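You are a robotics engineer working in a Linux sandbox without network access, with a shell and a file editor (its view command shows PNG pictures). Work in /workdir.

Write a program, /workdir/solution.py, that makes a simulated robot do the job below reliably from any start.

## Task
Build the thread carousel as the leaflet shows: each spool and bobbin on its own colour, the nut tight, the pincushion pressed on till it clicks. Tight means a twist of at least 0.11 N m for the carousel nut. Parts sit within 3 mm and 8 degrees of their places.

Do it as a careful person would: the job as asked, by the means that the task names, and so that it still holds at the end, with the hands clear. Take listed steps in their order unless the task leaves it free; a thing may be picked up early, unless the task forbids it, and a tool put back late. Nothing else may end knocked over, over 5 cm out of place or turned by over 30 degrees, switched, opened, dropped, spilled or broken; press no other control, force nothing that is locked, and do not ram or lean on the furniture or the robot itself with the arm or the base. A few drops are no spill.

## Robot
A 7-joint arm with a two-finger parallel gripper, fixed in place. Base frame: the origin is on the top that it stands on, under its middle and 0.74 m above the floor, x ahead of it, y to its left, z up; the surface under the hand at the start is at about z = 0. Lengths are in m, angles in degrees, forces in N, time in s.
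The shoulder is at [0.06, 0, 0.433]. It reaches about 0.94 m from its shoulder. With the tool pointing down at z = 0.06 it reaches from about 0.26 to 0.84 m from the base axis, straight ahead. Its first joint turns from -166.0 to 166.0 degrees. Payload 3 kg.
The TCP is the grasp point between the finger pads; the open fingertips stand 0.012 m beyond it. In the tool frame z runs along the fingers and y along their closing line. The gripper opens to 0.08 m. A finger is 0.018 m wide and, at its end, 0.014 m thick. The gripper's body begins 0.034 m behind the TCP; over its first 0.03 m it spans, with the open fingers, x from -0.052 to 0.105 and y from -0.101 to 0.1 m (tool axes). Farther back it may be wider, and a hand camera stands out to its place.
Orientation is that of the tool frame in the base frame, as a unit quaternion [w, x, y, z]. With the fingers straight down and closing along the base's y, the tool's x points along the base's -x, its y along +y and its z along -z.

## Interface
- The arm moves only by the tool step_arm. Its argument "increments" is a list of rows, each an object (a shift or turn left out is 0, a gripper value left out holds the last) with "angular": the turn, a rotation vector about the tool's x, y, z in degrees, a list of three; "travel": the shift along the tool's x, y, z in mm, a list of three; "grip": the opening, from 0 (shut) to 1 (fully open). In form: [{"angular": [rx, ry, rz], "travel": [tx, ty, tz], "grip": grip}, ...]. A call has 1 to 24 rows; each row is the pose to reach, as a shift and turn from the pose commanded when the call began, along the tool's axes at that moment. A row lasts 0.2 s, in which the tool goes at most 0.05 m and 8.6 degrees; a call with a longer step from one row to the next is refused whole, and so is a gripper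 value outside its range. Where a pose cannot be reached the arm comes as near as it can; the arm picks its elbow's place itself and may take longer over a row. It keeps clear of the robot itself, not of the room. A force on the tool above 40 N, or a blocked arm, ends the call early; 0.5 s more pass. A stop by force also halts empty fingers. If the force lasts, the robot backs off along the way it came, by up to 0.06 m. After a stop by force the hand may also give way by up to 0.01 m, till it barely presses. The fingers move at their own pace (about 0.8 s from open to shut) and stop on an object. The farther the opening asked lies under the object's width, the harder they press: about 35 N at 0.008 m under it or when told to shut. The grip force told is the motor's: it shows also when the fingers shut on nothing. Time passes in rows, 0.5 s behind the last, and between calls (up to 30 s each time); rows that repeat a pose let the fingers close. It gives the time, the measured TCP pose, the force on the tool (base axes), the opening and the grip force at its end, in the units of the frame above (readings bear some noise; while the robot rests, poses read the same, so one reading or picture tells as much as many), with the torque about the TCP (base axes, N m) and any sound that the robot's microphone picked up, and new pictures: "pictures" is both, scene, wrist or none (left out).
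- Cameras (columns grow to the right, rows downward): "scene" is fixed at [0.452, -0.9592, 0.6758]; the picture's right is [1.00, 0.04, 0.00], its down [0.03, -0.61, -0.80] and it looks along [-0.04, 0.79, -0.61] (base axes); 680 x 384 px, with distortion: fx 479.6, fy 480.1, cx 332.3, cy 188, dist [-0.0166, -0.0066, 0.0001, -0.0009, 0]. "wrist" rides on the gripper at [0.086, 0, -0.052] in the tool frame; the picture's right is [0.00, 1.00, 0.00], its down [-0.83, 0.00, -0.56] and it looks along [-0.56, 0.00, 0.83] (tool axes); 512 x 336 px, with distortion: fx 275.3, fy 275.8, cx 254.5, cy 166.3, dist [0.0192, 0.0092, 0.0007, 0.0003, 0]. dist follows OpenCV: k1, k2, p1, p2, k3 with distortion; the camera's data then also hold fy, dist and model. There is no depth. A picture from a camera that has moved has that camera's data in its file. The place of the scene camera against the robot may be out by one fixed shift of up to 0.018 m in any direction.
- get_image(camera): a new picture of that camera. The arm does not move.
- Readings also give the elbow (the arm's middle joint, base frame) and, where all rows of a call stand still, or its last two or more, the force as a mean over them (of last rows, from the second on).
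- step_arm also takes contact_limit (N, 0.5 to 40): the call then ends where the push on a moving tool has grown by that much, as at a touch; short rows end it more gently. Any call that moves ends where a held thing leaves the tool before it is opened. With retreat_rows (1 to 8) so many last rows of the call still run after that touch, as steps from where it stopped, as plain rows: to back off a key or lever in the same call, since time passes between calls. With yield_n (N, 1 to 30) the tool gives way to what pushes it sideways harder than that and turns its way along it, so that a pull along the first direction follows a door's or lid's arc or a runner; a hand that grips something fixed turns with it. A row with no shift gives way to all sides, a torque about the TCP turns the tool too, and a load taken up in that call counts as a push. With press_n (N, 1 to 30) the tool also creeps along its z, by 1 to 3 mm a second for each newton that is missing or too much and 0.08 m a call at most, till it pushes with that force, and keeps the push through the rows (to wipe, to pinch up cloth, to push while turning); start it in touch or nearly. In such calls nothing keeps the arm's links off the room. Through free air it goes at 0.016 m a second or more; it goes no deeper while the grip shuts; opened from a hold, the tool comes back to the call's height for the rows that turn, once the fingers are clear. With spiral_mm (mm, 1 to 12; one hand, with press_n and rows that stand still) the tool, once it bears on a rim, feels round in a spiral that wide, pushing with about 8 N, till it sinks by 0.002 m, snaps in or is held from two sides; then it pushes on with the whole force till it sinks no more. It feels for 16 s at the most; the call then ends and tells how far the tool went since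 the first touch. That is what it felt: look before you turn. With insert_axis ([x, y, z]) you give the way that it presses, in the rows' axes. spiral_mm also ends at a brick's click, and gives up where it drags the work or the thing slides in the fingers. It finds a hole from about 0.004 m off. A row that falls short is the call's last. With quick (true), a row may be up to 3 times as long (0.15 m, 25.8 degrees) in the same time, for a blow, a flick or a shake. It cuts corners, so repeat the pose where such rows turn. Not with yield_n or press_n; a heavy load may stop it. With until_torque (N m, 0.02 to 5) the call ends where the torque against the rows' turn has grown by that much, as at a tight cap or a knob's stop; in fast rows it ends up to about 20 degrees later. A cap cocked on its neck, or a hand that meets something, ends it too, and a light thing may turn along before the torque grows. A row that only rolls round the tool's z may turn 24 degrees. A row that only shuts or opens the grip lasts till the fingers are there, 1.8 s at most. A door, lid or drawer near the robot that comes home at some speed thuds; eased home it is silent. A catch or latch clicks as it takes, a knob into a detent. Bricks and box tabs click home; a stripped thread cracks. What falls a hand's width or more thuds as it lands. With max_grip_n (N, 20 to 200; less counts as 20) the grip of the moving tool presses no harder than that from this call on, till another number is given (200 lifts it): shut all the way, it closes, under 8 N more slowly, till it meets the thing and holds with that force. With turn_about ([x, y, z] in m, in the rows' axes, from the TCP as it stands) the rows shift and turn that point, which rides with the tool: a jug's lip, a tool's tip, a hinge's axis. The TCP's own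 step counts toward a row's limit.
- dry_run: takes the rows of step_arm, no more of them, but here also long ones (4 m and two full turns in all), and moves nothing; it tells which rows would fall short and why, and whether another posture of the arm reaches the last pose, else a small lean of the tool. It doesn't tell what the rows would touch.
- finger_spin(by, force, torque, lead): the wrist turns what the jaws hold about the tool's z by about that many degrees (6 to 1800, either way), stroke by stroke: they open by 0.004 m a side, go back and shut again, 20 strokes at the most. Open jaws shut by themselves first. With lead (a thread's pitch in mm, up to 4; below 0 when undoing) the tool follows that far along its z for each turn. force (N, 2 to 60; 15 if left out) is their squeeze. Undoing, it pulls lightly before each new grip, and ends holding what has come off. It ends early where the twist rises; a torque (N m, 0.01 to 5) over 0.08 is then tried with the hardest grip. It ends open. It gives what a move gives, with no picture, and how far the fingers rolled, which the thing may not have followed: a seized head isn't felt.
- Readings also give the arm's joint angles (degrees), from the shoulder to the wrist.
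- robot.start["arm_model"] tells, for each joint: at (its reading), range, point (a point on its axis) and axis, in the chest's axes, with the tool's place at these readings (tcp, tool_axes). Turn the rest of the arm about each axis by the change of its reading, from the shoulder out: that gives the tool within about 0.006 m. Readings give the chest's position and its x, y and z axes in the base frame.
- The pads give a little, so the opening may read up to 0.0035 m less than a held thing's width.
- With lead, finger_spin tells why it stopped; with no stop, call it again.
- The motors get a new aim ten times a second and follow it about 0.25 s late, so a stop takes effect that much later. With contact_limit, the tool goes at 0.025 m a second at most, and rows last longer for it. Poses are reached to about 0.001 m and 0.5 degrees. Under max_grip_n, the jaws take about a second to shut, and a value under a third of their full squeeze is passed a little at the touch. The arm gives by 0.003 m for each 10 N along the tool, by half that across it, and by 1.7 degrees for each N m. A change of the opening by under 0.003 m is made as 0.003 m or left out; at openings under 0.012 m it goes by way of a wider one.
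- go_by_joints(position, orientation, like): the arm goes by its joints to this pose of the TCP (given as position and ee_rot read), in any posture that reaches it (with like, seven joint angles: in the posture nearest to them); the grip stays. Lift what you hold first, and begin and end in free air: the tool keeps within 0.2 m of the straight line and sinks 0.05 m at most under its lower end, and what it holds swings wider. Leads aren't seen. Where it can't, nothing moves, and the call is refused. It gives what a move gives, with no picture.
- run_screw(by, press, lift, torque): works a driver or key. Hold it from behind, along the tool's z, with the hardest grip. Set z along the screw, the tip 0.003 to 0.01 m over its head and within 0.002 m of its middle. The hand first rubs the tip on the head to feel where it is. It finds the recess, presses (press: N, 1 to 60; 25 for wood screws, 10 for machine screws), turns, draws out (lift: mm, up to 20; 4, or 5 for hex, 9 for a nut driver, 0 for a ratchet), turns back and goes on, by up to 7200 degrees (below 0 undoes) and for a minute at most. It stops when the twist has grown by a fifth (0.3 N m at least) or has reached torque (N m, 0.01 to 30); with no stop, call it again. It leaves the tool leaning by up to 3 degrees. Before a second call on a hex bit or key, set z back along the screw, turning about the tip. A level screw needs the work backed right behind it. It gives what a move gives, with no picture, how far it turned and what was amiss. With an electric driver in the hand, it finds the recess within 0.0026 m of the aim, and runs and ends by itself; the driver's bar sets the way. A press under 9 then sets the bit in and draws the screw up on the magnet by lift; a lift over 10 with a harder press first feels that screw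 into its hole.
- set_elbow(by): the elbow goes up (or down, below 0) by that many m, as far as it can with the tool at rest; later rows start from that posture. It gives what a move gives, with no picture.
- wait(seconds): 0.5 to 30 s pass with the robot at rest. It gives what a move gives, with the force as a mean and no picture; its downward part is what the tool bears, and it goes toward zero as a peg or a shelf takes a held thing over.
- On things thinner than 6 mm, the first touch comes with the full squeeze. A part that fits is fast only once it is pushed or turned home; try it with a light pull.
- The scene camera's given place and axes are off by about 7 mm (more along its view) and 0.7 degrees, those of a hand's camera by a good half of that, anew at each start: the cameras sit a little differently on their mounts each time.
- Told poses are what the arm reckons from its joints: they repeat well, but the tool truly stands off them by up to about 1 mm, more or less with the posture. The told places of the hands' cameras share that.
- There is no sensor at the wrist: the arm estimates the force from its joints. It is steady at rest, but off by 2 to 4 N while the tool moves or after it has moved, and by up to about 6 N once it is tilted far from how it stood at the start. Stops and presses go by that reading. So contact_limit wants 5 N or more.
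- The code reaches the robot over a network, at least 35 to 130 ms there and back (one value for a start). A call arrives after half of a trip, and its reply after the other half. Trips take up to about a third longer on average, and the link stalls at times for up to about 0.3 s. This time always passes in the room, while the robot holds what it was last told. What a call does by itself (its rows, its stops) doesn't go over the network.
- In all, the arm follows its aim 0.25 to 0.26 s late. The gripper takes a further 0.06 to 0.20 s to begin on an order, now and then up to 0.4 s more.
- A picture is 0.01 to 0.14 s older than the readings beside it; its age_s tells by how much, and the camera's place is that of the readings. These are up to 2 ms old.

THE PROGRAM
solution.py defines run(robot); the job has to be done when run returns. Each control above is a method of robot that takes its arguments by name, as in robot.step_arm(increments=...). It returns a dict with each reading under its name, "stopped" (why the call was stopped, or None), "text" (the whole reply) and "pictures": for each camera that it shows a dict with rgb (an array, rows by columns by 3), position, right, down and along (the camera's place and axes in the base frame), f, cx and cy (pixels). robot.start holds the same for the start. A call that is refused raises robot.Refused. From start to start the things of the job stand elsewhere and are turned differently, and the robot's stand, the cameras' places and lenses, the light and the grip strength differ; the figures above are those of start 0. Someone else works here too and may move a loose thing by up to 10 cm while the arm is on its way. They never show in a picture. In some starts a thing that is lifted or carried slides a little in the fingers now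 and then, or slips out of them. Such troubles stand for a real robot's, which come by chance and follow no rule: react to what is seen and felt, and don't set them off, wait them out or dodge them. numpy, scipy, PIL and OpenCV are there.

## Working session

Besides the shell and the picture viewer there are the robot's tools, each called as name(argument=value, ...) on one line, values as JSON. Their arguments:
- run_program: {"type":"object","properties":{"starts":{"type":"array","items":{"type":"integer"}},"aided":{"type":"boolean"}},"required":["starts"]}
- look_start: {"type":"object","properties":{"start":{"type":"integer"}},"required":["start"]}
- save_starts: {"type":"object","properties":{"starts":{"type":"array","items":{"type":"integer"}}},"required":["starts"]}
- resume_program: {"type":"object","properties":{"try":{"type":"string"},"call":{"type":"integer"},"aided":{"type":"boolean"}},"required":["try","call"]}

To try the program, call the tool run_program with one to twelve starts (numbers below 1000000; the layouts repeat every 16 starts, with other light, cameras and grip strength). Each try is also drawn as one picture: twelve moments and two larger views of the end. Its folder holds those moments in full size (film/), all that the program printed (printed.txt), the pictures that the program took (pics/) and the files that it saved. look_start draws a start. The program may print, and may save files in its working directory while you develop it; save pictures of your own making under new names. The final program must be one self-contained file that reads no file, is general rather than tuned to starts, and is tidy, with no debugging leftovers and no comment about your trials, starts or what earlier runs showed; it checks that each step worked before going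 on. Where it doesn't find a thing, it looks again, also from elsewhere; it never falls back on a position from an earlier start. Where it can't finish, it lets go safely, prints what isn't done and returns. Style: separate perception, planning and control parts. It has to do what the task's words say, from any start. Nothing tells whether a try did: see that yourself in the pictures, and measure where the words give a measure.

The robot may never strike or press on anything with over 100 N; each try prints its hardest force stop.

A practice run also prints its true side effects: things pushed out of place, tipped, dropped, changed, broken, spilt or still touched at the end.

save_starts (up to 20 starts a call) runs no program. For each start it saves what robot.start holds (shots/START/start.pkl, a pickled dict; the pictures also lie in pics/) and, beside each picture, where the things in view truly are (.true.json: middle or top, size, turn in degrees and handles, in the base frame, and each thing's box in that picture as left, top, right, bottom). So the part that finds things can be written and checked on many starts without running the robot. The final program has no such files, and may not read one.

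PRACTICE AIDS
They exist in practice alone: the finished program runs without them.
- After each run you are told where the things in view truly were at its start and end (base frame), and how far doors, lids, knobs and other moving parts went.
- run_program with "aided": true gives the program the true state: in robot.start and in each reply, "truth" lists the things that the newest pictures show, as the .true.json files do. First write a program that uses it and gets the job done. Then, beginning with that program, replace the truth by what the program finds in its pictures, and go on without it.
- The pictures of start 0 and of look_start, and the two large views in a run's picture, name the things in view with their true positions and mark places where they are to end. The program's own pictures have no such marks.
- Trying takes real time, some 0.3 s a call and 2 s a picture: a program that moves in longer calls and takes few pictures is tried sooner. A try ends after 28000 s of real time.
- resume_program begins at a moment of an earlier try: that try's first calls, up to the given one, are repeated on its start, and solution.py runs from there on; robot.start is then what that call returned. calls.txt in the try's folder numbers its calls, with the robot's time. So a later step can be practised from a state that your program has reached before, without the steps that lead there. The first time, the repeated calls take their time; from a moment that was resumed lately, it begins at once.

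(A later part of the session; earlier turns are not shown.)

```bash
cd /workdir; cat src/00_head.py src/10_shapes.py src/20_view.py
```

```text
"""Builds the thread carousel shown on the leaflet.

Perception fits solid models of the parts to the wrist camera's pictures.
Planning chooses grasps and hand poses that the arm reaches and that keep
clear of everything seen. Control moves the arm and feels for contact. The
job at the end of the file takes the leaflet's steps in order and checks each.

Lengths are in metres and angles in degrees unless a name says otherwise.
"""
from dataclasses import dataclass, field

import cv2
import numpy as np
from scipy.sparse.csgraph import dijkstra
from scipy.spatial.transform import Rotation

MM = 0.001
UP = np.array([0.0, 0.0, 1.0])


# =============================================================================
# Geometry
# =============================================================================

def unit(v):
    v = np.asarray(v, float)
    return v / (np.linalg.norm(v, axis=-1, keepdims=True) + 1e-12)


def norm(v):
    return float(np.linalg.norm(v))


def wrap(angle):
    return (angle + 180.0) % 360.0 - 180.0


def heading(v):
    return float(np.degrees(np.arctan2(v[1], v[0])))


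def level(angle):
    """The horizontal unit vector with this heading."""
    return np.array([np.cos(np.radians(angle)), np.sin(np.radians(angle)), 0.0])


def angle_between(a, b):
    return float(np.degrees(np.arccos(np.clip(unit(a) @ unit(b), -1.0, 1.0))))


def rotation(vector):
    """The matrix of a rotation vector in radians."""
    return cv2.Rodrigues(np.asarray(vector, float))[0]


def rotation_vector(matrix):
    return Rotation.from_matrix(matrix).as_rotvec()


def turn(axis, angle):
    return rotation(unit(axis) * np.radians(angle))


def swing(a, b):
    """The smallest rotation that takes direction a to direction b."""
    axis = np.cross(a, b)
    if norm(axis) < 1e-9:
        axis = np.cross(a, [0.6, 0.8, 0.0] if abs(a[2]) > 0.5 else UP)
    return turn(axis, angle_between(a, b))


@dataclass
class Pose:
    p: np.ndarray
    R: np.ndarray = field(default_factory=lambda: np.eye(3))

    def __matmul__(self, other):
        return Pose(self.p + self.R @ other.p, self.R @ other.R)

    @property
    def axis(self):
        return self.R[:, 2]

    def inverse(self):
        return Pose(-self.R.T @ self.p, self.R.T)

    def world(self, points):
        return np.asarray(points) @ self.R.T + self.p

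    def local(self, points):
        return (np.asarray(points) - self.p) @ self.R

    def moved(self, shift):
        return Pose(self.p + shift, self.R)

    def toward(self, other, share):
        way = rotation_vector(self.R.T @ other.R)
        return Pose(self.p + share * (other.p - self.p), self.R @ rotation(share * way))


def tool_axes(yaw, pitch=0.0, roll=0.0):
    """Fingers down, the camera looking along yaw; a positive pitch lifts the camera's side."""
    return (turn(UP, yaw) @ np.diag([-1.0, 1.0, -1.0])
            @ turn([0, 1, 0], pitch) @ turn([1, 0, 0], roll))


# =============================================================================
# The parts
# =============================================================================

class Body:
    """A convex solid of revolution: circles (radius, height) in mm about a vertical axis."""

    def __init__(self, material, circles, at=(0.0, 0.0), weight=1.0):
        self.material, self.weight = material, weight
        self.circles = np.array(circles, float) * MM
        self.at = np.array(at, float) * MM


class Spot:
    """A flat circle in mm on a face that looks up (1) or down (-1): a hole, a rim, a colour dot."""

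    def __init__(self, material, radius, height, facing=1, at=(0.0, 0.0), weight=1.0):
        self.material, self.facing, self.weight = material, facing, weight
        self.radius, self.height = radius * MM, height * MM
        self.at = np.array(at, float) * MM


class Shape:
    """A part's model. Heights are given from its underside; its frame sits at half height."""

    def __init__(self, bodies, spots=(), reversible=False):
        self.bodies, self.spots, self.reversible = bodies, list(spots), reversible
        self.height = max(b.circles[:, 1].max() for b in bodies)
        self.radius = max(b.circles[:, 0].max() for b in bodies)
        self.reach = np.hypot(self.radius, self.height / 2)
        self.pegs = {}
        inner, outer = [], []
        for body in bodies:
            body.circles[:, 1] -= self.height / 2
            body.points = np.vstack([circle(body.at, r, z) for r, z in body.circles])
            for (r0, z0), (r1, z1) in zip(body.circles[:-1], body.circles[1:]):
                inner.append([*body.at, min(r0, r1), z0, z1])
            outer.append([*body.at, body.circles[:, 0].max(), *body.circles[[0, -1], 1]])
        for spot in self.spots:
            spot.height -= self.height / 2
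            spot.points = circle(spot.at, spot.radius, spot.height)
        # Rows of (x, y, radius, bottom, top): drums that lie inside the part, and that enclose it.
        self.inner, self.outer = np.array(inner), np.array(outer)
        self.points = np.vstack([b.points for b in bodies])


def circle(at, radius, height, count=48):
    a = np.linspace(0, 2 * np.pi, count, endpoint=False)
    radius = radius * (1 + (np.pi / count) ** 2 / 3)
    return np.column_stack([at[0] + radius * np.cos(a), at[1] + radius * np.sin(a),
                            np.full(count, height)])


def drum(material, radius, low, high, **options):
    return Body(material, [(radius, low), (radius, high)], **options)


def spool_shape(colour):
    return Shape([drum("wood", 14.5, 0, 3), drum(colour, 13.4, 3, 39), drum("wood", 14.5, 39, 42)],
                 [Spot("hole", 3.35, 42), Spot("hole", 3.35, 0, -1)], reversible=True)


def bobbin_shape(colour):
    return Shape([drum(colour, 10.3, 0, 1), drum(colour, 9.5, 1, 11), drum(colour, 10.3, 11, 12)],
                 [Spot("hole", 2.9, 12), Spot("hole", 2.9, 0, -1)], reversible=True)


def tier_shape(radius, plate, height, colours, peg_circle, dot, peg, peg_top):
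    bodies = [drum("wood", radius, 0, plate), drum("wood", 12.5, plate, height, weight=0.5)]
    spots = [Spot("hole", 5.3, height - 0.5, weight=0.5)]
    places = [peg_circle * level(360.0 * k / len(colours))[:2] for k in range(len(colours))]
    for colour, at in zip(colours, places):
        bodies.append(Body("wood", [(peg, plate), (peg, peg_top - 2), (peg - 1, peg_top)], at, 0.5))
        spots.append(Spot(colour, dot, plate + 0.2, at=at))
    shape = Shape(bodies, spots)
    shape.pegs = {c: np.array([*at, plate - height / 2]) * MM for c, at in zip(colours, places)}
    shape.peg_length = (peg_top - plate) * MM
    return shape


SPOOL_COLOURS = ("red", "orange", "yellow", "green", "blue", "purple")
BOBBIN_COLOURS = ("red", "yellow", "green", "blue")
RING = Shape([Body("brass", [(14.2, 0), (14.9, 0.7), (14.9, 7.3), (14.2, 8)])],
             [Spot("hole", 5.4, 7.8), Spot("hole", 5.4, 0.2, -1)], reversible=True)
SHAPES = {
    "foot": Shape([Body("teal", [(62, 0), (62, 7), (60, 9.5), (12, 16)]), drum("steel", 4.9, 16, 138),
                   Body("steel", [(3.9, 138), (3.9, 152), (3, 154)])]),
    "first ring": RING,
    "second ring": RING,
    "large tier": tier_shape(76, 7.8, 62, SPOOL_COLOURS, 55, 17.6, 2.95, 34),
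    "small tier": tier_shape(52, 6.8, 36, BOBBIN_COLOURS, 36, 13.3, 2.6, 18),
    "dish": Shape([drum("white", 28, 0, 12)],
                  [Spot("rim", 25.2, 12), Spot("rim", 8.7, 12), Spot("hole", 5.0, 11.8)]),
    "nut": Shape([drum("brown", 8, 0, 4), drum("brown", 14.7, 4, 19),
                  Body("brown", [(5.8, 19), (5.8, 28.5), (4.8, 30)])]),
    "pincushion": Shape([drum("brown", 17.5, 0, 11),
                         Body("red", [(16, 11), (21.5, 15), (24.2, 19.5), (25, 24.5), (24, 29.5),
                                      (21, 34.5), (15.5, 38.3), (8, 40), (3, 40.3)])],
                        [Spot("green", 4.7, 40.3)]),
    **{f"{colour} spool": spool_shape(colour) for colour in SPOOL_COLOURS},
    **{f"{colour} bobbin": bobbin_shape(colour) for colour in BOBBIN_COLOURS},
}

# The work board and what stands round it, as boxes (x0, x1, y0, y1, z0, z1) in mm.
# The mat's frame lies on the table under its middle, with y toward the leaflet.
MAT = np.array([-350, 350, -150, 150, 0, 8]) * MM
RACK = np.array([98, 322, -121, -87, 8, 18]) * MM
RACK_PINS = [np.array([x - 2, x + 2, -107, -103, 18, 27]) * MM for x in (132, 188, 244, 298)]
WALL = np.array([-1500, 1500, 420, 900, 0, 2000]) * MM
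# The leaflet's frame: x along its lower edge, y up the sheet, z out of its face.
LEAFLET = np.array([-210, 210, 0, 303, -6, 0]) * MM
LEAFLET_LEAN = 61.5
LEAFLET_PLACE = np.array([-15, 203, 2]) * MM

# The robot: its plate and trunk in the base frame, the hand in the tool frame.
ROBOT_BODY = np.array([[-200, 150, -140, 225, 0, 102], [-110, 145, -95, 95, 100, 520]]) * MM
HAND = np.array([[-25, 25, -101, 101, -50, -34], [-32, 32, -104, 104, -105, -50],
                 [-52, -32, -20, 20, -88, -46], [32, 85, -7, 7, -102, -64],
                 [-36, 36, -104, -40, -150, -105], [-15, 15, 40, 104, -125, -105]]) * MM
FINGER = np.array([[-9, 9, 0, 14, -9, 12], [-10.5, 10.5, 3, 22, -22, -9],
                   [-10.5, 10.5, 0, 28, -34, -22]]) * MM
CAMERA = Pose(np.array([86.3, 0, -52]) * MM,
              np.array([[0, -0.8264, -0.5631], [1, 0, 0], [0, -0.5631, 0.8264]]))
CAMERA_CASE = np.array([-16, 16, -14, 14, -27, 0]) * MM
FULL_OPENING = 0.08


def finger_boxes(opening):
    right = FINGER + np.array([0, 0, 1, 1, 0, 0]) * opening / 2
    return np.vstack([right, right[:, [0, 1, 3, 2, 4, 5]] * [1, 1, -1, -1, 1, 1]])


def corners(box):
    return np.array([[x, y, z] for x in box[:2] for y in box[2:4] for z in box[4:]])


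# =============================================================================
# Perception: pictures
# =============================================================================

class Camera:
    """What is learnt about one camera: how it truly sits on its mount, and what it sees as white."""

    def __init__(self):
        self.mount = Pose(np.zeros(3))
        self.white = np.ones(3, np.float32)


class View:
    """One picture with its geometry. With an opening, the fingers in it are masked."""

    def __init__(self, picture, camera, opening=None):
        self.camera = camera
        self.rgb = np.asarray(picture["rgb"])
        self.size = np.array(self.rgb.shape[1::-1])
        u, _, vt = np.linalg.svd(np.column_stack([picture[k] for k in ("right", "down", "along")]))
        self.told = Pose(np.array(picture["position"], float), u @ vt)
        self.f = np.array([picture["f"], picture.get("fy", picture["f"])])
        self.centre = np.array([picture["cx"], picture["cy"]])
        self.dist = np.array(picture.get("dist", np.zeros(5)), float)
        self.smooth = cv2.GaussianBlur(self.rgb.astype(np.float32) / 255, (0, 0), 0.6)
        self.cache = {}
        self.open = np.zeros(self.rgb.shape[:2], np.uint8)
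        self.open[2:-2, 2:-2] = 1
        if opening is not None:
            for box in finger_boxes(opening):
                self.fill(self.open, self.tool.world(corners(box)), 0)

    @property
    def pose(self):
        return self.told @ self.camera.mount

    @property
    def tool(self):
        return self.told @ CAMERA.inverse()

    def project(self, points):
        q = self.pose.local(points)
        xy = q[..., :2] / np.maximum(q[..., 2:], 1e-3)
        x, y = xy[..., 0], xy[..., 1]
        r2 = np.minimum(x * x + y * y, 3.0)
        k1, k2, p1, p2, k3 = self.dist
        bend = np.stack([2 * p1 * x * y + p2 * (r2 + 2 * x * x),
                         2 * p2 * x * y + p1 * (r2 + 2 * y * y)], -1)
        radial = 1 + r2 * (k1 + r2 * (k2 + r2 * k3))
        return np.clip((xy * radial[..., None] + bend) * self.f + self.centre, -1e4, 1e4)

    def rays(self, pixels):
        xy = cv2.undistortPoints(((np.reshape(pixels, (-1, 1, 2)) - self.centre) / self.f),
                                 np.eye(3), self.dist)[:, 0]
        return unit(np.column_stack([xy, np.ones(len(xy))])) @ self.pose.R.T

    def at_height(self, pixels, z):
        """Where the pixels' rays come down to this height."""
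        rays, eye = self.rays(pixels), self.pose.p
        return eye + rays * (z - eye[2]) / np.minimum(rays[:, 2:], -0.05)

    def fill(self, mask, points, value):
        """Paints the outline of a convex thing."""
        points = points[self.pose.local(points)[:, 2] > 0.01]
        if len(points) > 2:
            hull = cv2.convexHull(self.project(points).astype(np.float32))
            cv2.fillConvexPoly(mask, np.int32(hull * 16), value, cv2.LINE_8, 4)

    def shows(self, pixels):
        at = np.clip(np.rint(pixels).astype(int), 0, self.size - 1)
        return self.open[at[..., 1], at[..., 0]] > 0

    def sample(self, image, pixels):
        pixels = np.asarray(pixels, np.float32)
        flat = pixels.reshape(-1, pixels.shape[-2], 2)
        values = cv2.remap(image, flat, None, cv2.INTER_LINEAR, borderMode=cv2.BORDER_REPLICATE)
        return values.reshape(pixels.shape[:-1] + image.shape[2:])

    def channels(self):
        """Lightness and two colour differences, in which edges are measured."""
        if "channels" not in self.cache:
            mix = np.array([[1 / 3, 1 / 3, 1 / 3], [1, -1, 0], [0.5, 0.5, -1]], np.float32)
            self.cache["channels"] = self.smooth @ mix.T
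        return self.cache["channels"]
```

```bash
cd /workdir; cat src/25_fit.py src/30_board.py
```

```text
# =============================================================================
# Perception: fitting a part's model to edges
# =============================================================================

def hidden_by(drums, points, eye):
    """Which points a row of drums hides from the eye, all in the drums' frame."""
    way = eye - points
    offset = points[:, None, :2] - drums[:, :2]
    a = (way[:, :2] ** 2).sum(1)[:, None] + 1e-12
    b = (offset * way[:, None, :2]).sum(2)
    square = b * b - a * ((offset ** 2).sum(2) - (drums[:, 2] - 0.25 * MM) ** 2)
    root = np.sqrt(np.maximum(square, 0))
    rise = np.where(np.abs(way[:, 2:]) < 1e-9, 1e-9, way[:, 2:])
    low, high = ((drums[:, k] + pad - points[:, 2:]) / rise for k, pad in ((3, 1e-4), (4, -1e-4)))
    enter = np.maximum(np.maximum((-b - root) / a, np.minimum(low, high)), 0)
    leave = np.minimum(np.minimum((-b + root) / a, np.maximum(low, high)), 1)
    return ((square > 0) & (leave > enter)).any(1)


def in_front(view, shape, pose, others):
    """Those of the other parts that may hide some of this one."""
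    eye = view.pose.p
    way = unit(pose.p - eye)
    found = []
    for other, other_pose in others:
        along = np.clip((other_pose.p - eye) @ way, 0, norm(pose.p - eye) + shape.reach)
        if norm(other_pose.p - eye - along * way) < shape.reach + other.reach:
            found.append((other, other_pose))
    return found


def unhidden(view, points, others):
    eye = view.pose.p
    seen = view.pose.local(points)[:, 2] > 0.02
    for other, pose in others:
        seen &= ~hidden_by(other.outer, pose.local(points), pose.local(eye))
    return seen


@dataclass
class Outline:
    """Samples along a model's visible edges in one picture."""
    points: np.ndarray
    pixels: np.ndarray
    normals: np.ndarray
    weights: np.ndarray
    pieces: np.ndarray
    share: float


def outline(shape, pose, view, others=(), spacing=2.0):
    eye = pose.local(view.pose.p)
    runs = []
    for index, piece in enumerate(shape.bodies + shape.spots):
        if isinstance(piece, Spot) and unit(eye - [*piece.at, piece.height])[2] * piece.facing < 0.2:
            continue
        pixels = view.project(pose.world(piece.points)).astype(np.float32)
        hull = cv2.convexHull(pixels, returnPoints=False)[:, 0]
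        hull = np.append(hull, hull[0])
        sides = np.diff(pixels[hull], axis=0)
        lengths = np.hypot(*sides.T) + 1e-6
        ends = np.cumsum(lengths)
        count = int(np.clip(ends[-1] / spacing, 6, 300))
        at = (np.arange(count) + 0.5) * ends[-1] / count
        side = np.searchsorted(ends, at)
        rest = ((ends[side] - at) / lengths[side])[:, None]
        runs.append((piece.points[hull[side]] * rest + piece.points[hull[side + 1]] * (1 - rest),
                     sides[side][:, ::-1] * [1, -1] / lengths[side, None],
                     np.full(count, piece.weight), np.full(count, index)))
    points, normals, weights, pieces = (np.concatenate(column) for column in zip(*runs))
    own = ~hidden_by(shape.inner, points, eye)
    points = pose.world(points)
    pixels = view.project(points)
    keep = own & unhidden(view, points, others)
    keep &= view.shows(pixels + 2 * normals) & view.shows(pixels - 2 * normals)
    return Outline(points[keep], pixels[keep], normals[keep], weights[keep], pieces[keep],
                   keep.sum() / max(own.sum(), 1))


def find_edges(view, edge, spread):
    """For each sample, how far along its normal the likeliest edge lies, and how strong it is."""
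    steps = np.arange(-int(2.5 * spread + 2), int(2.5 * spread + 2) + 0.1, 0.5)
    pixels = edge.pixels[:, None] + steps[:, None] * edge.normals[:, None]
    profile = view.sample(view.channels(), pixels)
    slope = np.linalg.norm(profile[:, 2:] - profile[:, :-2], axis=2) * view.shows(pixels)[:, 1:-1]
    middle, steps = slope[:, 1:-1], steps[2:-2]
    peaks = (middle >= slope[:, :-2]) & (middle > slope[:, 2:])
    merit = np.sqrt(middle) * peaks * np.exp(-0.5 * (steps / spread) ** 2)
    best, row = merit.argmax(1), np.arange(len(merit))
    before, top, after = (slope[row, best + k] for k in range(3))
    fine = 0.25 * np.clip((before - after) / np.minimum(before - 2 * top + after, -1e-9), -2, 2)
    return steps[best] + fine, top * (merit[row, best] > 0)


def edge_equations(shape, pose, view, others, spread):
    """Offsets in pixels, their weights, and how they follow the part's and the camera's motion."""
    edge = outline(shape, pose, view, others)
    if len(edge.points) < 8:
        return np.zeros(0), np.zeros(0), np.zeros((0, 12))
    offsets, strengths = find_edges(view, edge, spread)
    camera = view.pose
    q = camera.local(edge.points)
    scaled = edge.normals * view.f / q[:, 2:]
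    slope = np.column_stack([scaled, -(scaled * q[:, :2]).sum(1) / q[:, 2]])
    turned = slope @ camera.R.T
    jacobian = np.hstack([turned, cross(edge.points - pose.p, turned), -slope, -cross(q, slope)])
    weights = edge.weights * strengths ** 2 / (strengths ** 2 + 0.03 ** 2)
    return offsets, weights / (1 + (2 * offsets / spread) ** 2), jacobian


def fit(shape, pose, views, others=(), spreads=(3, 2.5, 2, 1.5, 1.2, 1.2), prior=None,
        slack=(0.01, 30.0), calibrate=False):
    """Refines a pose. It is drawn to the prior, whose slack in place and in tilt is given."""
    prior = prior or pose
    near = [in_front(view, shape, pose, others) for view in views]
    stiffness = 4 / np.repeat([slack[0], np.radians(slack[1]), 0.005, 0.01], 3) ** 2
    camera = views[0].camera
    size = 12 if calibrate else 6
    for spread in spreads:
        offsets, weights, jacobian = (np.concatenate(column) for column in zip(
            *[edge_equations(shape, pose, view, front, spread) for view, front in zip(views, near)]))
        tilt = rotation_vector(swing(prior.axis, pose.axis))
        astray = np.concatenate([pose.p - prior.p, tilt, camera.mount.p, rotation_vector(camera.mount.R)])
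        if not shape.pegs:
            jacobian[:, 3:6] -= np.outer(jacobian[:, 3:6] @ pose.axis, pose.axis)
        normal = jacobian.T @ (jacobian * weights[:, None]) + np.diag(stiffness)
        pull = jacobian.T @ (weights * offsets) - stiffness * astray
        step = np.linalg.solve(normal[:size, :size], pull[:size])
        pose = Pose(pose.p + step[:3], rotation(step[3:6]) @ pose.R)
        if calibrate:
            camera.mount = camera.mount @ Pose(step[6:9], rotation(step[9:]))
    return pose


# =============================================================================
# Perception: the mat and the leaflet
# =============================================================================

def brightest_colour(view):
    """The tint of the pale surfaces that fill most of a wide view."""
    pixels = view.smooth[view.open > 0][::7]
    pale = pixels[(pixels.max(1) < 0.97) & (pixels.min(1) > 0.7 * pixels.max(1))]
    pale = pale[pale.sum(1) >= np.median(pale.sum(1))]
    return np.median(pale / pale.mean(1, keepdims=True), axis=0)


def mat_likeness(view):
    """1 where a pixel looks like the grey-green mat, -1 where it looks like the pale table."""
    rgb = cv2.GaussianBlur(view.smooth, (0, 0), 1.0) / view.camera.white + 0.02
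    green, blue = np.log(rgb[..., 1] / rgb[..., 0]), np.log(rgb[..., 1] / rgb[..., 2])
    light = rgb.mean(2)
    mat = (green > 0.05) & (blue > -0.1) & (blue < 0.35) & (light > 0.15)
    table = (np.abs(green) < 0.05) & (np.abs(blue) < 0.12) & (light > 0.4)
    return (mat.astype(np.float32) - table) * view.open


def on_plane(view, image, points):
    """The image as it lies on a grid of points, zero where the view does not reach."""
    pixels = view.project(points)
    return view.sample(image, pixels) * (view.shows(pixels) & (view.pose.local(points)[..., 2] > 0.05))


def locate_mat(views, near, span, turns, cell):
    """The mat's pose, up to half a turn, within span of the pose near and at one of the turns."""
    length, width = np.rint(2 * MAT[[1, 3]] / cell / 2).astype(int) * 2
    border = 2 * int(np.ceil(0.012 / cell))
    x, y = np.meshgrid(*(np.arange(-n, n) * cell + cell / 2
                         for n in (int((span + 0.4) / cell), int((span + 0.2) / cell))))
    images = [mat_likeness(view) for view in views]
    best = (-np.inf, None)
    for angle in turns:
        frame = near @ Pose(np.zeros(3), turn(UP, angle))
        grid = frame.world(np.dstack([x, y, np.full_like(x, MAT[5])]))
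        votes = sum(on_plane(view, image, grid) for view, image in zip(views, images))
        votes = np.clip(votes, -1, 1).astype(np.float32)
        inside, wider = (cv2.boxFilter(votes, -1, (length + k, width + k), normalize=False,
                                       borderType=cv2.BORDER_CONSTANT) for k in (0, border))
        merit = (2 * inside - wider) / (length * width)
        at = np.unravel_index(merit.argmax(), merit.shape)
        if merit[at] > best[0]:
            best = (merit[at], frame @ Pose(np.array([x[at] - cell / 2, y[at] - cell / 2, 0.0])))
    return best[1] if best[0] > 0.25 else None


def leaflet_pose(mat, along=0.0, back=0.0, twist=0.0):
    return mat @ Pose(LEAFLET_PLACE + [along, back, 0], turn(UP, twist) @ turn([1, 0, 0], LEAFLET_LEAN))


def ink(view, blur):
    """How much darker each pixel is than the paper round it."""
    light = view.smooth.mean(2)
    paper = cv2.morphologyEx(light, cv2.MORPH_CLOSE, np.ones((5, 5)))
    depth = np.minimum((paper - light) / (paper + 0.05), 0.08) * (paper > 0.45) * view.open
    return cv2.GaussianBlur(depth.astype(np.float32), (0, 0), blur)


def facing_leaflet(views, mat):
    """Of the mat's two half turns, the one that has the printed sheet behind it."""
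    x, y = np.meshgrid(np.linspace(-0.17, 0.17, 40), np.linspace(0.03, 0.27, 30))
    sheet = np.dstack([x, y, 0 * x])

    def print_seen(pose):
        leaflet = leaflet_pose(pose)
        return sum(on_plane(view, ink(view, 1.0), leaflet.world(sheet)).mean() for view in views
                   if leaflet.local(view.pose.p)[2] > 0)
    return max((mat, mat @ Pose(np.zeros(3), turn(UP, 180))), key=print_seen)


def locate_leaflet(views, mat):
    """Fits the grid that frames the leaflet's twelve panels."""
    lines = [(x, y, 1, 0) for x in range(-200, 201, 100) for y in range(20, 270, 14)]
    lines += [(x, y, 0, 1) for x in range(-190, 200, 20) for y in (10, 97, 184, 271)]
    lines = np.array(lines, float)
    on, across = (np.column_stack([lines[:, k:k + 2], np.zeros(len(lines))]) for k in (0, 2))
    probes = np.vstack([on, on + 9 * across, on - 9 * across]) * MM
    best = np.zeros(3)
    for blur, spans, counts in ((2.0, (0.12, 0.05, 8), (35, 15, 9)), (1.0, (0.007, 0.008, 2), (7, 9, 9))):
        images = [ink(view, blur) for view in views]
        shifts = np.array([(a, b) for a in np.linspace(-1, 1, counts[0]) * spans[0] + best[0]
                           for b in np.linspace(-1, 1, counts[1]) * spans[1] + best[1]])
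        found = []
        for twist in np.linspace(-1, 1, counts[2]) * spans[2] + best[2]:
            points = leaflet_pose(mat, twist=twist).world(probes) + (shifts @ mat.R[:, :2].T)[:, None]
            seen = sum(on_plane(view, image, points) for view, image in zip(views, images))
            merit = seen.reshape(len(shifts), 3, -1).mean(2) @ [1, -0.5, -0.5]
            found.append((merit.max(), *shifts[merit.argmax()], twist))
        best = np.array(max(found)[1:])
    return leaflet_pose(mat, *best)
```

```bash
cd /workdir; cat src/40_kin.py src/45_world.py src/60_ctrl.py src/70_cell.py
```

```text
# =============================================================================
# Planning: the arm's joints
# =============================================================================

def cross(a, b):
    return a[..., [1, 2, 0]] * b[..., [2, 0, 1]] - a[..., [2, 0, 1]] * b[..., [1, 2, 0]]


class Kinematics:
    """Forward and inverse kinematics of many postures at once, angles in radians."""

    STIFFNESS = np.array([0.3, 0.05, 1.0, 0.05, 0.4, 0.1, 0.03])
    LIMIT_MARGIN = np.radians([8, 5, 8, 4, 8, 5, 8])

    def __init__(self, start):
        model = start["arm_model"]
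        chest = Pose(np.array(start["chest position"]), np.array(start["chest axes"]).T)
        self.zero = np.radians(model["at"])
        self.low, self.high = np.radians(model["range"]).T + np.outer([1, -1], self.LIMIT_MARGIN)
        self.points = chest.world(model["point"])
        self.axes = unit(model["axis"]) @ chest.R.T
        self.tool = chest @ Pose(np.array(model["tcp"]), np.array(model["tool_axes"]).T)
        self.spin = np.array([np.cross(np.eye(3), axis) for axis in self.axes])

    def forward(self, q):
        """Joint points, joint axes, tool positions and tool axes for each row of q."""
        q = np.atleast_2d(q) - self.zero
        sin, cos = np.sin(q)[..., None, None], np.cos(q)[..., None, None]
        turns = np.eye(3) + sin * self.spin + (1 - cos) * (self.spin @ self.spin)
        R, t = np.tile(np.eye(3), (len(q), 1, 1)), np.zeros((len(q), 3))
        points, axes = np.empty((2, len(q), 7, 3))
        for j in range(7):
            points[:, j], axes[:, j] = R @ self.points[j] + t, R @ self.axes[j]
            R = R @ turns[:, j]
            t = points[:, j] - R @ self.points[j]
        return points, axes, R @ self.tool.p + t, R @ self.tool.R

    def converge(self, q, p, R, liked=None, steps=30):
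        """Moves postures q to the tool poses; with liked, the spare freedom leans to that posture."""
        q = np.array(q)
        give = 1 / self.STIFFNESS if liked is not None else np.ones(7)
        for step in range(steps + 1):
            points, axes, at, frame = self.forward(q)
            miss = np.hstack([p - at, 0.3 * Rotation.from_matrix(
                R @ frame.transpose(0, 2, 1)).as_rotvec()])
            size = np.linalg.norm(miss, axis=1)
            if step == steps or (liked is None and size.max() < 2e-4):
                break
            J = np.concatenate([cross(axes, at[:, None] - points), 0.3 * axes], 2).transpose(0, 2, 1)
            drift = np.zeros_like(q)
            if liked is not None and step < steps - 6:
                tight = np.maximum(self.low + 0.3 - q, 0) - np.maximum(q - self.high + 0.3, 0)
                drift = 0.3 * (liked - q) + 1.0 * tight * give
                drift /= np.maximum(1, np.abs(drift).max(1, keepdims=True) / 0.3)
            free = (J * (give * np.where((q <= self.low) | (q >= self.high), 0.02, 1))[:, None])
            damping = (1e-4 + 0.1 * size ** 2)[:, None, None] * np.eye(6)
            pull = np.linalg.solve(free @ J.transpose(0, 2, 1) + damping,
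                                   miss[..., None] - J @ drift[..., None])
            change = drift + (free.transpose(0, 2, 1) @ pull)[..., 0]
            change /= np.maximum(1, np.abs(change).max(1, keepdims=True) / 0.5)
            q = np.clip(q + change, self.low, self.high)
        return q, size < 1e-3

    def solve(self, poses):
        """An elbow-up posture for each pose and its cost, which is infinite where none exists."""
        p, R = np.array([t.p for t in poses]), np.array([t.R for t in poses])
        wrist = p - 0.2 * R[:, :, 2] - self.points[0]
        bearing = np.arctan2(wrist[:, 1], wrist[:, 0])
        roll = bearing - np.arctan2(-R[:, 0, 1], R[:, 1, 1])
        middle = (self.low[6] + self.high[6]) / 2
        liked = np.tile(np.radians([0.0, 30, 0, 115, 0, 35, 0]), (len(poses), 1))
        liked[:, 0] = bearing
        liked[:, 6] = (roll - middle + np.pi) % (2 * np.pi) - np.pi + middle
        q, reached = self.converge(liked, p, R, liked)
        tight = np.maximum(self.low + 0.25 - q, 0) + np.maximum(q - self.high + 0.25, 0)
        stretched = np.maximum(np.radians(45) - q[:, 3], 0)
        cost = (0.5 * (q - liked) ** 2 @ self.STIFFNESS + 16 * (tight ** 2).sum(1)
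                + 5 * stretched ** 2)
        return q, np.where(reached, cost, np.inf)

    def follow(self, q, poses):
        """The postures along a path of tool poses, or None where the arm cannot follow it."""
        postures = []
        for pose in poses:
            found, reached = self.converge(q[None], pose.p[None], pose.R[None], steps=12)
            if not reached[0]:
                return None
            q = found[0]
            postures.append(q)
        return np.array(postures)

    def links(self, q):
        """Balls (x, y, z, radius) that cover the forearm and the wrist in each posture."""
        points, axes, at, frame = self.forward(q)
        elbow, wrist, side = points[:, 3], points[:, 4], axes[:, 5]
        balls = [(elbow + share * (wrist - elbow), 0.08) for share in (0, 0.25, 0.5, 0.75)]
        balls += [(wrist + offset * side, 0.062) for offset in (-0.06, 0, 0.06)]
        balls += [(at - back * frame[:, :, 2], 0.052) for back in (0.14, 0.18, 0.22, 0.26)]
        return np.stack([np.column_stack([c, np.full(len(c), r)]) for c, r in balls], 1)


# =============================================================================
# Planning: room for the hand
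# =============================================================================

class World:
    """What is believed to stand where: the mat, the leaflet and the pose of each part."""

    def __init__(self):
        self.mat = None
        self.leaflet = None
        self.parts = {}

    def ground(self, point):
        x, y, _ = self.mat.local(point)
        for box in (RACK, MAT):
            if box[0] <= x <= box[1] and box[2] <= y <= box[3]:
                return box[5]
        return 0.0

    def others(self, *names):
        return [(SHAPES[n], pose) for n, pose in self.parts.items() if n not in names]

    def obstacles(self, *without):
        solids = Solids()
        solids.add_box(Pose(np.zeros(3)), np.array([-3, 3, -3, 3, -1, 0]), 0)
        solids.add_box(self.mat, MAT, 0)
        for box in [RACK, *RACK_PINS]:
            solids.add_box(self.mat, box, 1 * MM)
        solids.add_box(self.mat, WALL, 20 * MM)
        solids.add_box(self.leaflet, LEAFLET, 7 * MM)
        for box in ROBOT_BODY:
            solids.add_box(Pose(np.zeros(3)), box, 8 * MM, robot=True)
        for shape, pose in self.others(*without):
            solids.add_part(shape, pose, 1 * MM)
        return solids


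class Solids:
    """Boxes and drums, each with the berth that it is to be given."""

    def __init__(self):
        self.rows = []
        self.table = None

    def add_box(self, pose, box, berth, robot=False):
        low, high = box[::2], box[1::2]
        self.rows.append((pose.world((low + high) / 2), pose.R, (high - low) / 2, False, berth, robot))

    def add_part(self, shape, pose, berth):
        for x, y, radius, low, high in shape.outer:
            half = np.array([radius, 1.0, (high - low) / 2])
            self.rows.append((pose.world([x, y, (low + high) / 2]), pose.R, half, True, berth, False))

    def distance(self, points, index):
        """From points (n, k, 3) to the solids index (n): the gaps (n, k) beyond the berth."""
        if self.table is None:
            self.table = [np.array(column) for column in zip(*self.rows)]
        centre, R, half, is_drum, berth, _ = (column[index] for column in self.table)
        q = np.abs((points - centre[:, None]) @ R)
        q[is_drum, :, 0] = np.hypot(q[is_drum, :, 0], q[is_drum, :, 1])
        q -= half[:, None]
        outside = np.maximum(q, 0)
        return (np.sqrt(np.einsum("nki,nki->nk", outside, outside))
                + np.minimum(q.max(2), 0) - berth[:, None])

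    def point_gaps(self, points):
        index = np.arange(len(self.rows))
        return self.distance(np.tile(points, (len(index), 1, 1)), index).min(0)

    def link_gap(self, balls):
        """The least gap for each posture, given as balls (postures, k, 4)."""
        index = np.array([i for i, row in enumerate(self.rows) if not row[5]])
        flat = balls.reshape(-1, 4)
        gaps = self.distance(np.tile(flat[:, :3], (len(index), 1, 1)), index) - flat[:, 3]
        return gaps.min(0).reshape(balls.shape[:2]).min(1)

    def gap(self, cells, poses, enough=0.012):
        """The least gap between a moving body and the solids, for each of its poses."""
        p, R = np.array([t.p for t in poses]), np.array([t.R for t in poses])
        index = np.arange(len(self.rows))
        near = self.distance(np.tile(p, (len(index), 1, 1)), index) < cells.reach + enough
        solid, pose = np.nonzero(near)
        centres = p[:, None] + cells.centres @ R.transpose(0, 2, 1)
        rough = self.distance(centres[pose], solid) - cells.radii - cells.berths
        pair, cell = np.nonzero(rough < enough)
        least = np.full(len(poses), enough)
        np.minimum.at(least, pose[pair], rough[pair, cell] + 2 * cells.radii[cell])
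        worth = rough[pair, cell] < least[pose[pair]]
        worth &= least[pose[pair]] > -0.004
        solid, pose, cell = solid[pair[worth]], pose[pair[worth]], cell[worth]
        if len(cell):
            points = p[pose][:, None] + cells.points[cell] @ R[pose].transpose(0, 2, 1)
            np.minimum.at(least, pose, self.distance(points, solid).min(1) - cells.berths[cell])
        return least


class Cells:
    """A moving body as small bunches of points, each bunch with a berth of its own."""

    LATTICE = np.array([[x, y, z] for x in range(4) for y in range(4) for z in range(4)
                        if {x, y, z} & {0, 3}]) / 3

    def __init__(self, bunches):
        self.points = np.array([points for points, _ in bunches])
        self.berths = np.array([berth for _, berth in bunches])
        self.centres = self.points.mean(1)
        self.radii = np.linalg.norm(self.points - self.centres[:, None], axis=2).max(1)
        self.reach = (np.linalg.norm(self.centres, axis=1) + self.radii + self.berths).max()

    @classmethod
    def of_box(cls, box, size, berth, pose=Pose(np.zeros(3))):
        span = box[1::2] - box[::2]
        count = np.ceil(span / size).astype(int)
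        return [(pose.world(box[::2] + (np.array(cell) + cls.LATTICE) * span / count), berth)
                for cell in np.ndindex(*count)]

    @classmethod
    def of_part(cls, shape, pose, berth):
        points = []
        for x, y, radius, low, high in shape.outer:
            rings = [(radius, z) for z in np.linspace(low, high, int((high - low) / 0.006) + 2)]
            rings += [(r, z) for r in np.arange(0.003, radius, 0.006) for z in (low, high)]
            points += [circle((x, y), r, z, int(r / 0.0008) + 6) for r, z in rings]
        bunches, pending = [], [pose.world(np.vstack(points))]
        while pending:
            group = pending.pop()
            if len(group) <= len(cls.LATTICE):
                bunches.append((np.resize(group, cls.LATTICE.shape), berth))
            else:
                pending += np.array_split(group[group[:, np.ptp(group, axis=0).argmax()].argsort()], 2)
        return bunches


HAND_BUNCHES = (Cells.of_box(CAMERA_CASE, 0.02, 3 * MM, CAMERA)
                + [bunch for k, box in enumerate(HAND)
                   for bunch in Cells.of_box(box, 0.021 if k < 3 else 0.028, 3 * MM)])


def hand_cells(opening, held=None):
    """The hand with its fingers this far apart, and the held part as (shape, pose in the tool)."""
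    bunches = [bunch for box in finger_boxes(opening) for bunch in Cells.of_box(box, 0.0145, 1 * MM)]
    return Cells(HAND_BUNCHES + bunches + (Cells.of_part(*held, 0.0) if held else []))


def line(start, end, step=0.008, degrees=6.0):
    """Poses along the straight way from start to end, without the start."""
    spin = np.degrees(norm(rotation_vector(start.R.T @ end.R)))
    count = max(1, int(np.ceil(max(norm(end.p - start.p) / step, spin / degrees))))
    return [start.toward(end, (k + 1) / count) for k in range(count)]


class Router:
    """Finds ways through free air, as postures that the joints pass through in straight lines."""

    BERTH = 0.015

    def __init__(self, kinematics, world):
        self.kinematics, self.world = kinematics, world

    def tool_poses(self, postures):
        _, _, at, frames = self.kinematics.forward(postures)
        return [Pose(p, R) for p, R in zip(at, frames)]

    def gaps(self, postures, cells, solids):
        return np.minimum(solids.gap(cells, self.tool_poses(postures), self.BERTH),
                          solids.link_gap(self.kinematics.links(postures)))

    def is_clear(self, a, b, cells, solids):
        """Near its ends a way may be as tight as the ends themselves."""
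        count = int(np.abs(b - a) @ [0.7, 0.7, 0.4, 0.5, 0.25, 0.25, 0.12] / 0.025) + 3
        gaps = self.gaps(np.linspace(a, b, count), cells, solids)
        k = np.arange(count)
        asked = np.minimum(gaps[0] + 0.003 * k, gaps[-1] + 0.003 * k[::-1]) - 0.001
        return bool((gaps >= np.minimum(asked, self.BERTH - 1e-6)).all())

    def raised(self, posture):
        """Postures above this one, with the hand drawn toward the middle of its reach."""
        pose = self.tool_poses(posture)[0]
        bearing, radius = level(heading(pose.p)), norm(pose.p[:2])
        found = []
        for lift, pull in ((0.05, 0), (0.11, 0), (0.18, 0), (0.06, 0.3), (0.14, 0.5), (0.24, 0.7)):
            goal = pose.moved(lift * UP + pull * (0.5 - radius) * bearing)
            path = self.kinematics.follow(posture, line(pose, goal, 0.06))
            if path is not None:
                found.append(path[-1])
        return found

    def route(self, start, goal, cells, solids):
        """The postures to pass after start, the last being goal; None if no way is found."""
        if self.is_clear(start, goal, cells, solids):
            return [goal]
        nodes = [start, goal, *self.raised(start), *self.raised(goal)]
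        for share in (0.0, 0.5, 1.0):
            between = start + share * (goal - start)
            nodes.append(np.array([between[0], -0.1, 0, 2.2, 0, 0.9, between[6]]))
        nodes = [q for q, gap in zip(nodes, self.gaps(np.array(nodes), cells, solids))
                 if gap > self.BERTH - 1e-6 or q is start or q is goal]
        length = np.array([[0.3 + norm((a - b) * [1, 1, 1, 1, 0.5, 0.5, 0.2]) for a in nodes]
                           for b in nodes])
        tested = set()
        while True:
            cost, before = dijkstra(np.where(np.isinf(length), 0, length), indices=0,
                                    return_predecessors=True)
            if np.isinf(cost[1]):
                return None
            order = [1]
            while order[0] != 0:
                order.insert(0, before[order[0]])
            for i, j in zip(order[:-1], order[1:]):
                if (i, j) not in tested and not self.is_clear(nodes[i], nodes[j], cells, solids):
                    length[i, j] = length[j, i] = np.inf
                    break
                tested.add((i, j))
            else:
                return [nodes[i] for i in order[1:]]

    def hops(self, start, goal):
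        """Splits a move till the tool stays near the straight line in each piece."""
        at = np.array([t.p for t in self.tool_poses(np.linspace(start, goal, 7))])
        if np.linalg.norm(at - np.linspace(at[0], at[-1], 7), axis=1).max() < 0.045:
            return [goal]
        middle = (start + goal) / 2
        return self.hops(start, middle) + self.hops(middle, goal)


# =============================================================================
# Control
# =============================================================================

class Trouble(Exception):
    """A step did not go as planned; the caller may look again and retry."""


class Arm:
    """Moves the tool, keeping track of the pose that the robot was last told."""

    SHORT = "out of reach, approached as far as the arm can"

    def __init__(self, robot):
        self.robot = robot
        self.reading = robot.start
        self.told = self.pose
        self.heard = []

    @property
    def pose(self):
        w, x, y, z = self.reading["ee_rot"]
        return Pose(np.array(self.reading["position"]), Rotation.from_quat([x, y, z, w]).as_matrix())

    @property
    def posture(self):
        return np.radians(self.reading["joint angles"])

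    @property
    def opening(self):
        return self.reading["opening"]

    def note(self, reading, told=None):
        """Takes in a reply; after a stop the robot aims at about where it stands."""
        self.reading = reading
        arrived = told is not None and not reading["stopped"] and self.SHORT not in reading
        self.told = told if arrived else self.pose
        if reading.get("heard"):
            self.heard.append(reading["heard"])
        return arrived

    def rows(self, poses):
        steps = [self.told.inverse() @ pose for pose in poses]
        return [{"travel": (step.p / MM).tolist(),
                 "angular": np.degrees(rotation_vector(step.R)).tolist()} for step in steps]

    def can_follow(self, poses):
        return not self.robot.dry_run(increments=self.rows(poses)).get("would fall short")

    def follow(self, poses, opening=None, pictures="none", **options):
        """Runs one row for each pose. Returns whether the last one was reached without a stop."""
        for first in range(0, len(poses), 20):
            part = poses[first:first + 20]
            rows = self.rows(part)
            if opening is not None:
                rows[0]["grip"] = float(np.clip(opening / FULL_OPENING, 0, 1))
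            shown = pictures if first + 20 >= len(poses) else "none"
            if not self.note(self.robot.step_arm(increments=rows, pictures=shown, **options), part[-1]):
                return False
        return True

    def move(self, pose, step=0.02, **options):
        """Goes straight to the pose, at most step in a row, and eases into it."""
        path = line(self.told, pose, step)
        before = path[-2] if len(path) > 1 else self.told
        return self.follow(path[:-1] + [before.toward(pose, 0.75), pose, pose], **options)

    def rest(self, rows=1, **options):
        return self.follow([self.told] * rows, **options)

    def set_opening(self, opening, **options):
        self.rest(2, opening=opening, **options)

    def go_by_joints(self, pose, posture):
        x, y, z, w = Rotation.from_matrix(pose.R).as_quat().tolist()
        try:
            reading = self.robot.go_by_joints(position=pose.p.tolist(), orientation=[w, x, y, z],
                                              like=np.degrees(posture).tolist())
        except self.robot.Refused as refusal:
            raise Trouble(f"the arm cannot go there: {refusal}") from None
        if not self.note(reading, pose):
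            raise Trouble(f"the arm stopped on its way: {reading['stopped']}")


# =============================================================================
# Looking and getting about
# =============================================================================

class Workcell:
    """Ties the arm, the cameras and the planner to one picture of the world."""

    def __init__(self, robot):
        self.robot = robot
        self.arm = Arm(robot)
        self.kinematics = Kinematics(robot.start)
        self.world = World()
        self.router = Router(self.kinematics, self.world)
        self.wrist, self.scene = Camera(), Camera()
        self.held = None
        self.unknown_height = 0.19

    def obstacles(self, *without):
        """Till the parts are found, a slab of air over the board counts as taken."""
        solids = self.world.obstacles(*without)
        if self.unknown_height:
            solids.add_box(self.world.mat, np.array([-0.45, 0.45, -0.25, 0.2, 0, self.unknown_height]), 0)
        return solids

    def cells(self):
        return hand_cells(self.arm.opening, self.held and (self.held.shape, self.held.pose))

    def travel(self, pose, posture):
        route = self.router.route(self.arm.posture, posture, self.cells(), self.obstacles())
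        if route is None:
            raise Trouble("no free way for the arm")
        stops = []
        for start, goal in zip([self.arm.posture] + route, route):
            stops += self.router.hops(start, goal)
        for stop in stops[:-1]:
            self.arm.go_by_joints(self.router.tool_poses(stop)[0], stop)
        self.arm.go_by_joints(pose, posture)

    def last_view(self):
        return View(self.arm.reading["pictures"]["wrist"], self.wrist, self.arm.opening)

    def look(self):
        self.arm.rest(pictures="wrist")
        return self.last_view()

    def look_at(self, target, distance, yaw=None, pitch=15.0, unlike=()):
        """Takes a picture of the target from a free place, from another side than the views unlike."""
        target = np.asarray(target, float)
        aim = CAMERA.world(distance * unit([0, -0.08, 1]))
        options = [(y, p) for y in range(0, 360, 15) for p in (-30, -15, 0, 15, 30, 45)]
        poses = [Pose(target - R @ aim, R) for R in (tool_axes(*option) for option in options)]
        postures, costs = self.kinematics.solve(poses)
        eyes = np.array([(pose @ CAMERA).p for pose in poses])
        yaws, pitches = np.array(options).T
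        costs += ((pitches - pitch) / 30) ** 2 + 0.15 * np.abs(postures - self.arm.posture).sum(1) / 2
        if yaw is not None:
            costs += (wrap(yaws - yaw) / 40) ** 2
        for view in unlike:
            apart = np.degrees(np.arccos(np.clip(unit(eyes - target) @ unit(view.pose.p - target), -1, 1)))
            costs += 4 * np.maximum(1 - apart / 35, 0)
        solids, cells = self.obstacles(), self.cells()
        sight = self.world.obstacles()
        for k in np.argsort(costs)[:40]:
            if np.isinf(costs[k]) or self.router.gaps(postures[k:k + 1], cells, solids)[0] < 0.012:
                continue
            ray = np.linspace(target + 0.07 * unit(eyes[k] - target), eyes[k], 15)
            if sight.point_gaps(ray).min() < 0:
                continue
            try:
                self.travel(poses[k], postures[k])
            except Trouble:
                continue
            return self.look()
        raise Trouble("no place to look from")

    def find_board(self):
        """The mat and the leaflet: roughly from the fixed camera, then closely from the hand's."""
        wide = View(self.robot.start["pictures"]["scene"], self.scene)
        self.scene.white = self.wrist.white = brightest_colour(wide)
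        mat = locate_mat([wide], Pose(np.array([0.4, 0, 0])), 0.6, np.arange(-90, 90, 3), 0.01)
        if mat is None:
            raise Trouble("the mat is not in sight")
        mat = self.world.mat = facing_leaflet([wide], mat)
        self.world.leaflet = locate_leaflet([wide], mat)
        toward_leaflet = heading(mat.R[:, 1])
        views = [self.look_at(mat.world([x, 0.02, 0]), 0.48, toward_leaflet, 15) for x in (-0.15, 0.15)]
        self.wrist.white = np.mean([brightest_colour(view) for view in views], axis=0)
        self.place_board(views, 0.1)
        return views

    def place_board(self, views, span):
        mat = locate_mat(views, self.world.mat, span, np.arange(-4, 4.1, 1), 0.005)
        mat = mat and locate_mat(views, mat, 0.01, np.arange(-0.9, 1, 0.3), 0.002)
        if mat is None:
            raise Trouble("the hand's camera does not see the mat")
        self.world.mat = mat
        self.world.leaflet = locate_leaflet(views, mat)

    def calibrate(self, tier, views):
        """Finds how the camera sits on the hand by seeing the large tier from several sides."""
        shape = SHAPES["large tier"]
        outward = heading(tier.p)
        for yaw, pitch in ((-80, 0), (-70, 30), (0, -15), (0, 30), (70, 30), (80, 0)):
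            views = views + [self.look_at(tier.p - 0.02 * UP, 0.27, outward + yaw, pitch)]
            tier = fit(shape, tier, views, spreads=(8, 6, 5, 4, 3, 2), calibrate=True)
        self.world.parts["large tier"] = fit(shape, tier, views, calibrate=True)
        return views

    def sweep(self):
        """Two pictures of each third of the board."""
        views = []
        for x in (0.25, 0.0, -0.25):
            target = self.world.mat.world([x, 0, 0])
            views.append(self.look_at(target, 0.33, heading(self.world.mat.R[:, 1]), 15))
            views.append(self.look_at(target, 0.33, None, 15, unlike=views[-1:]))
        return views
```

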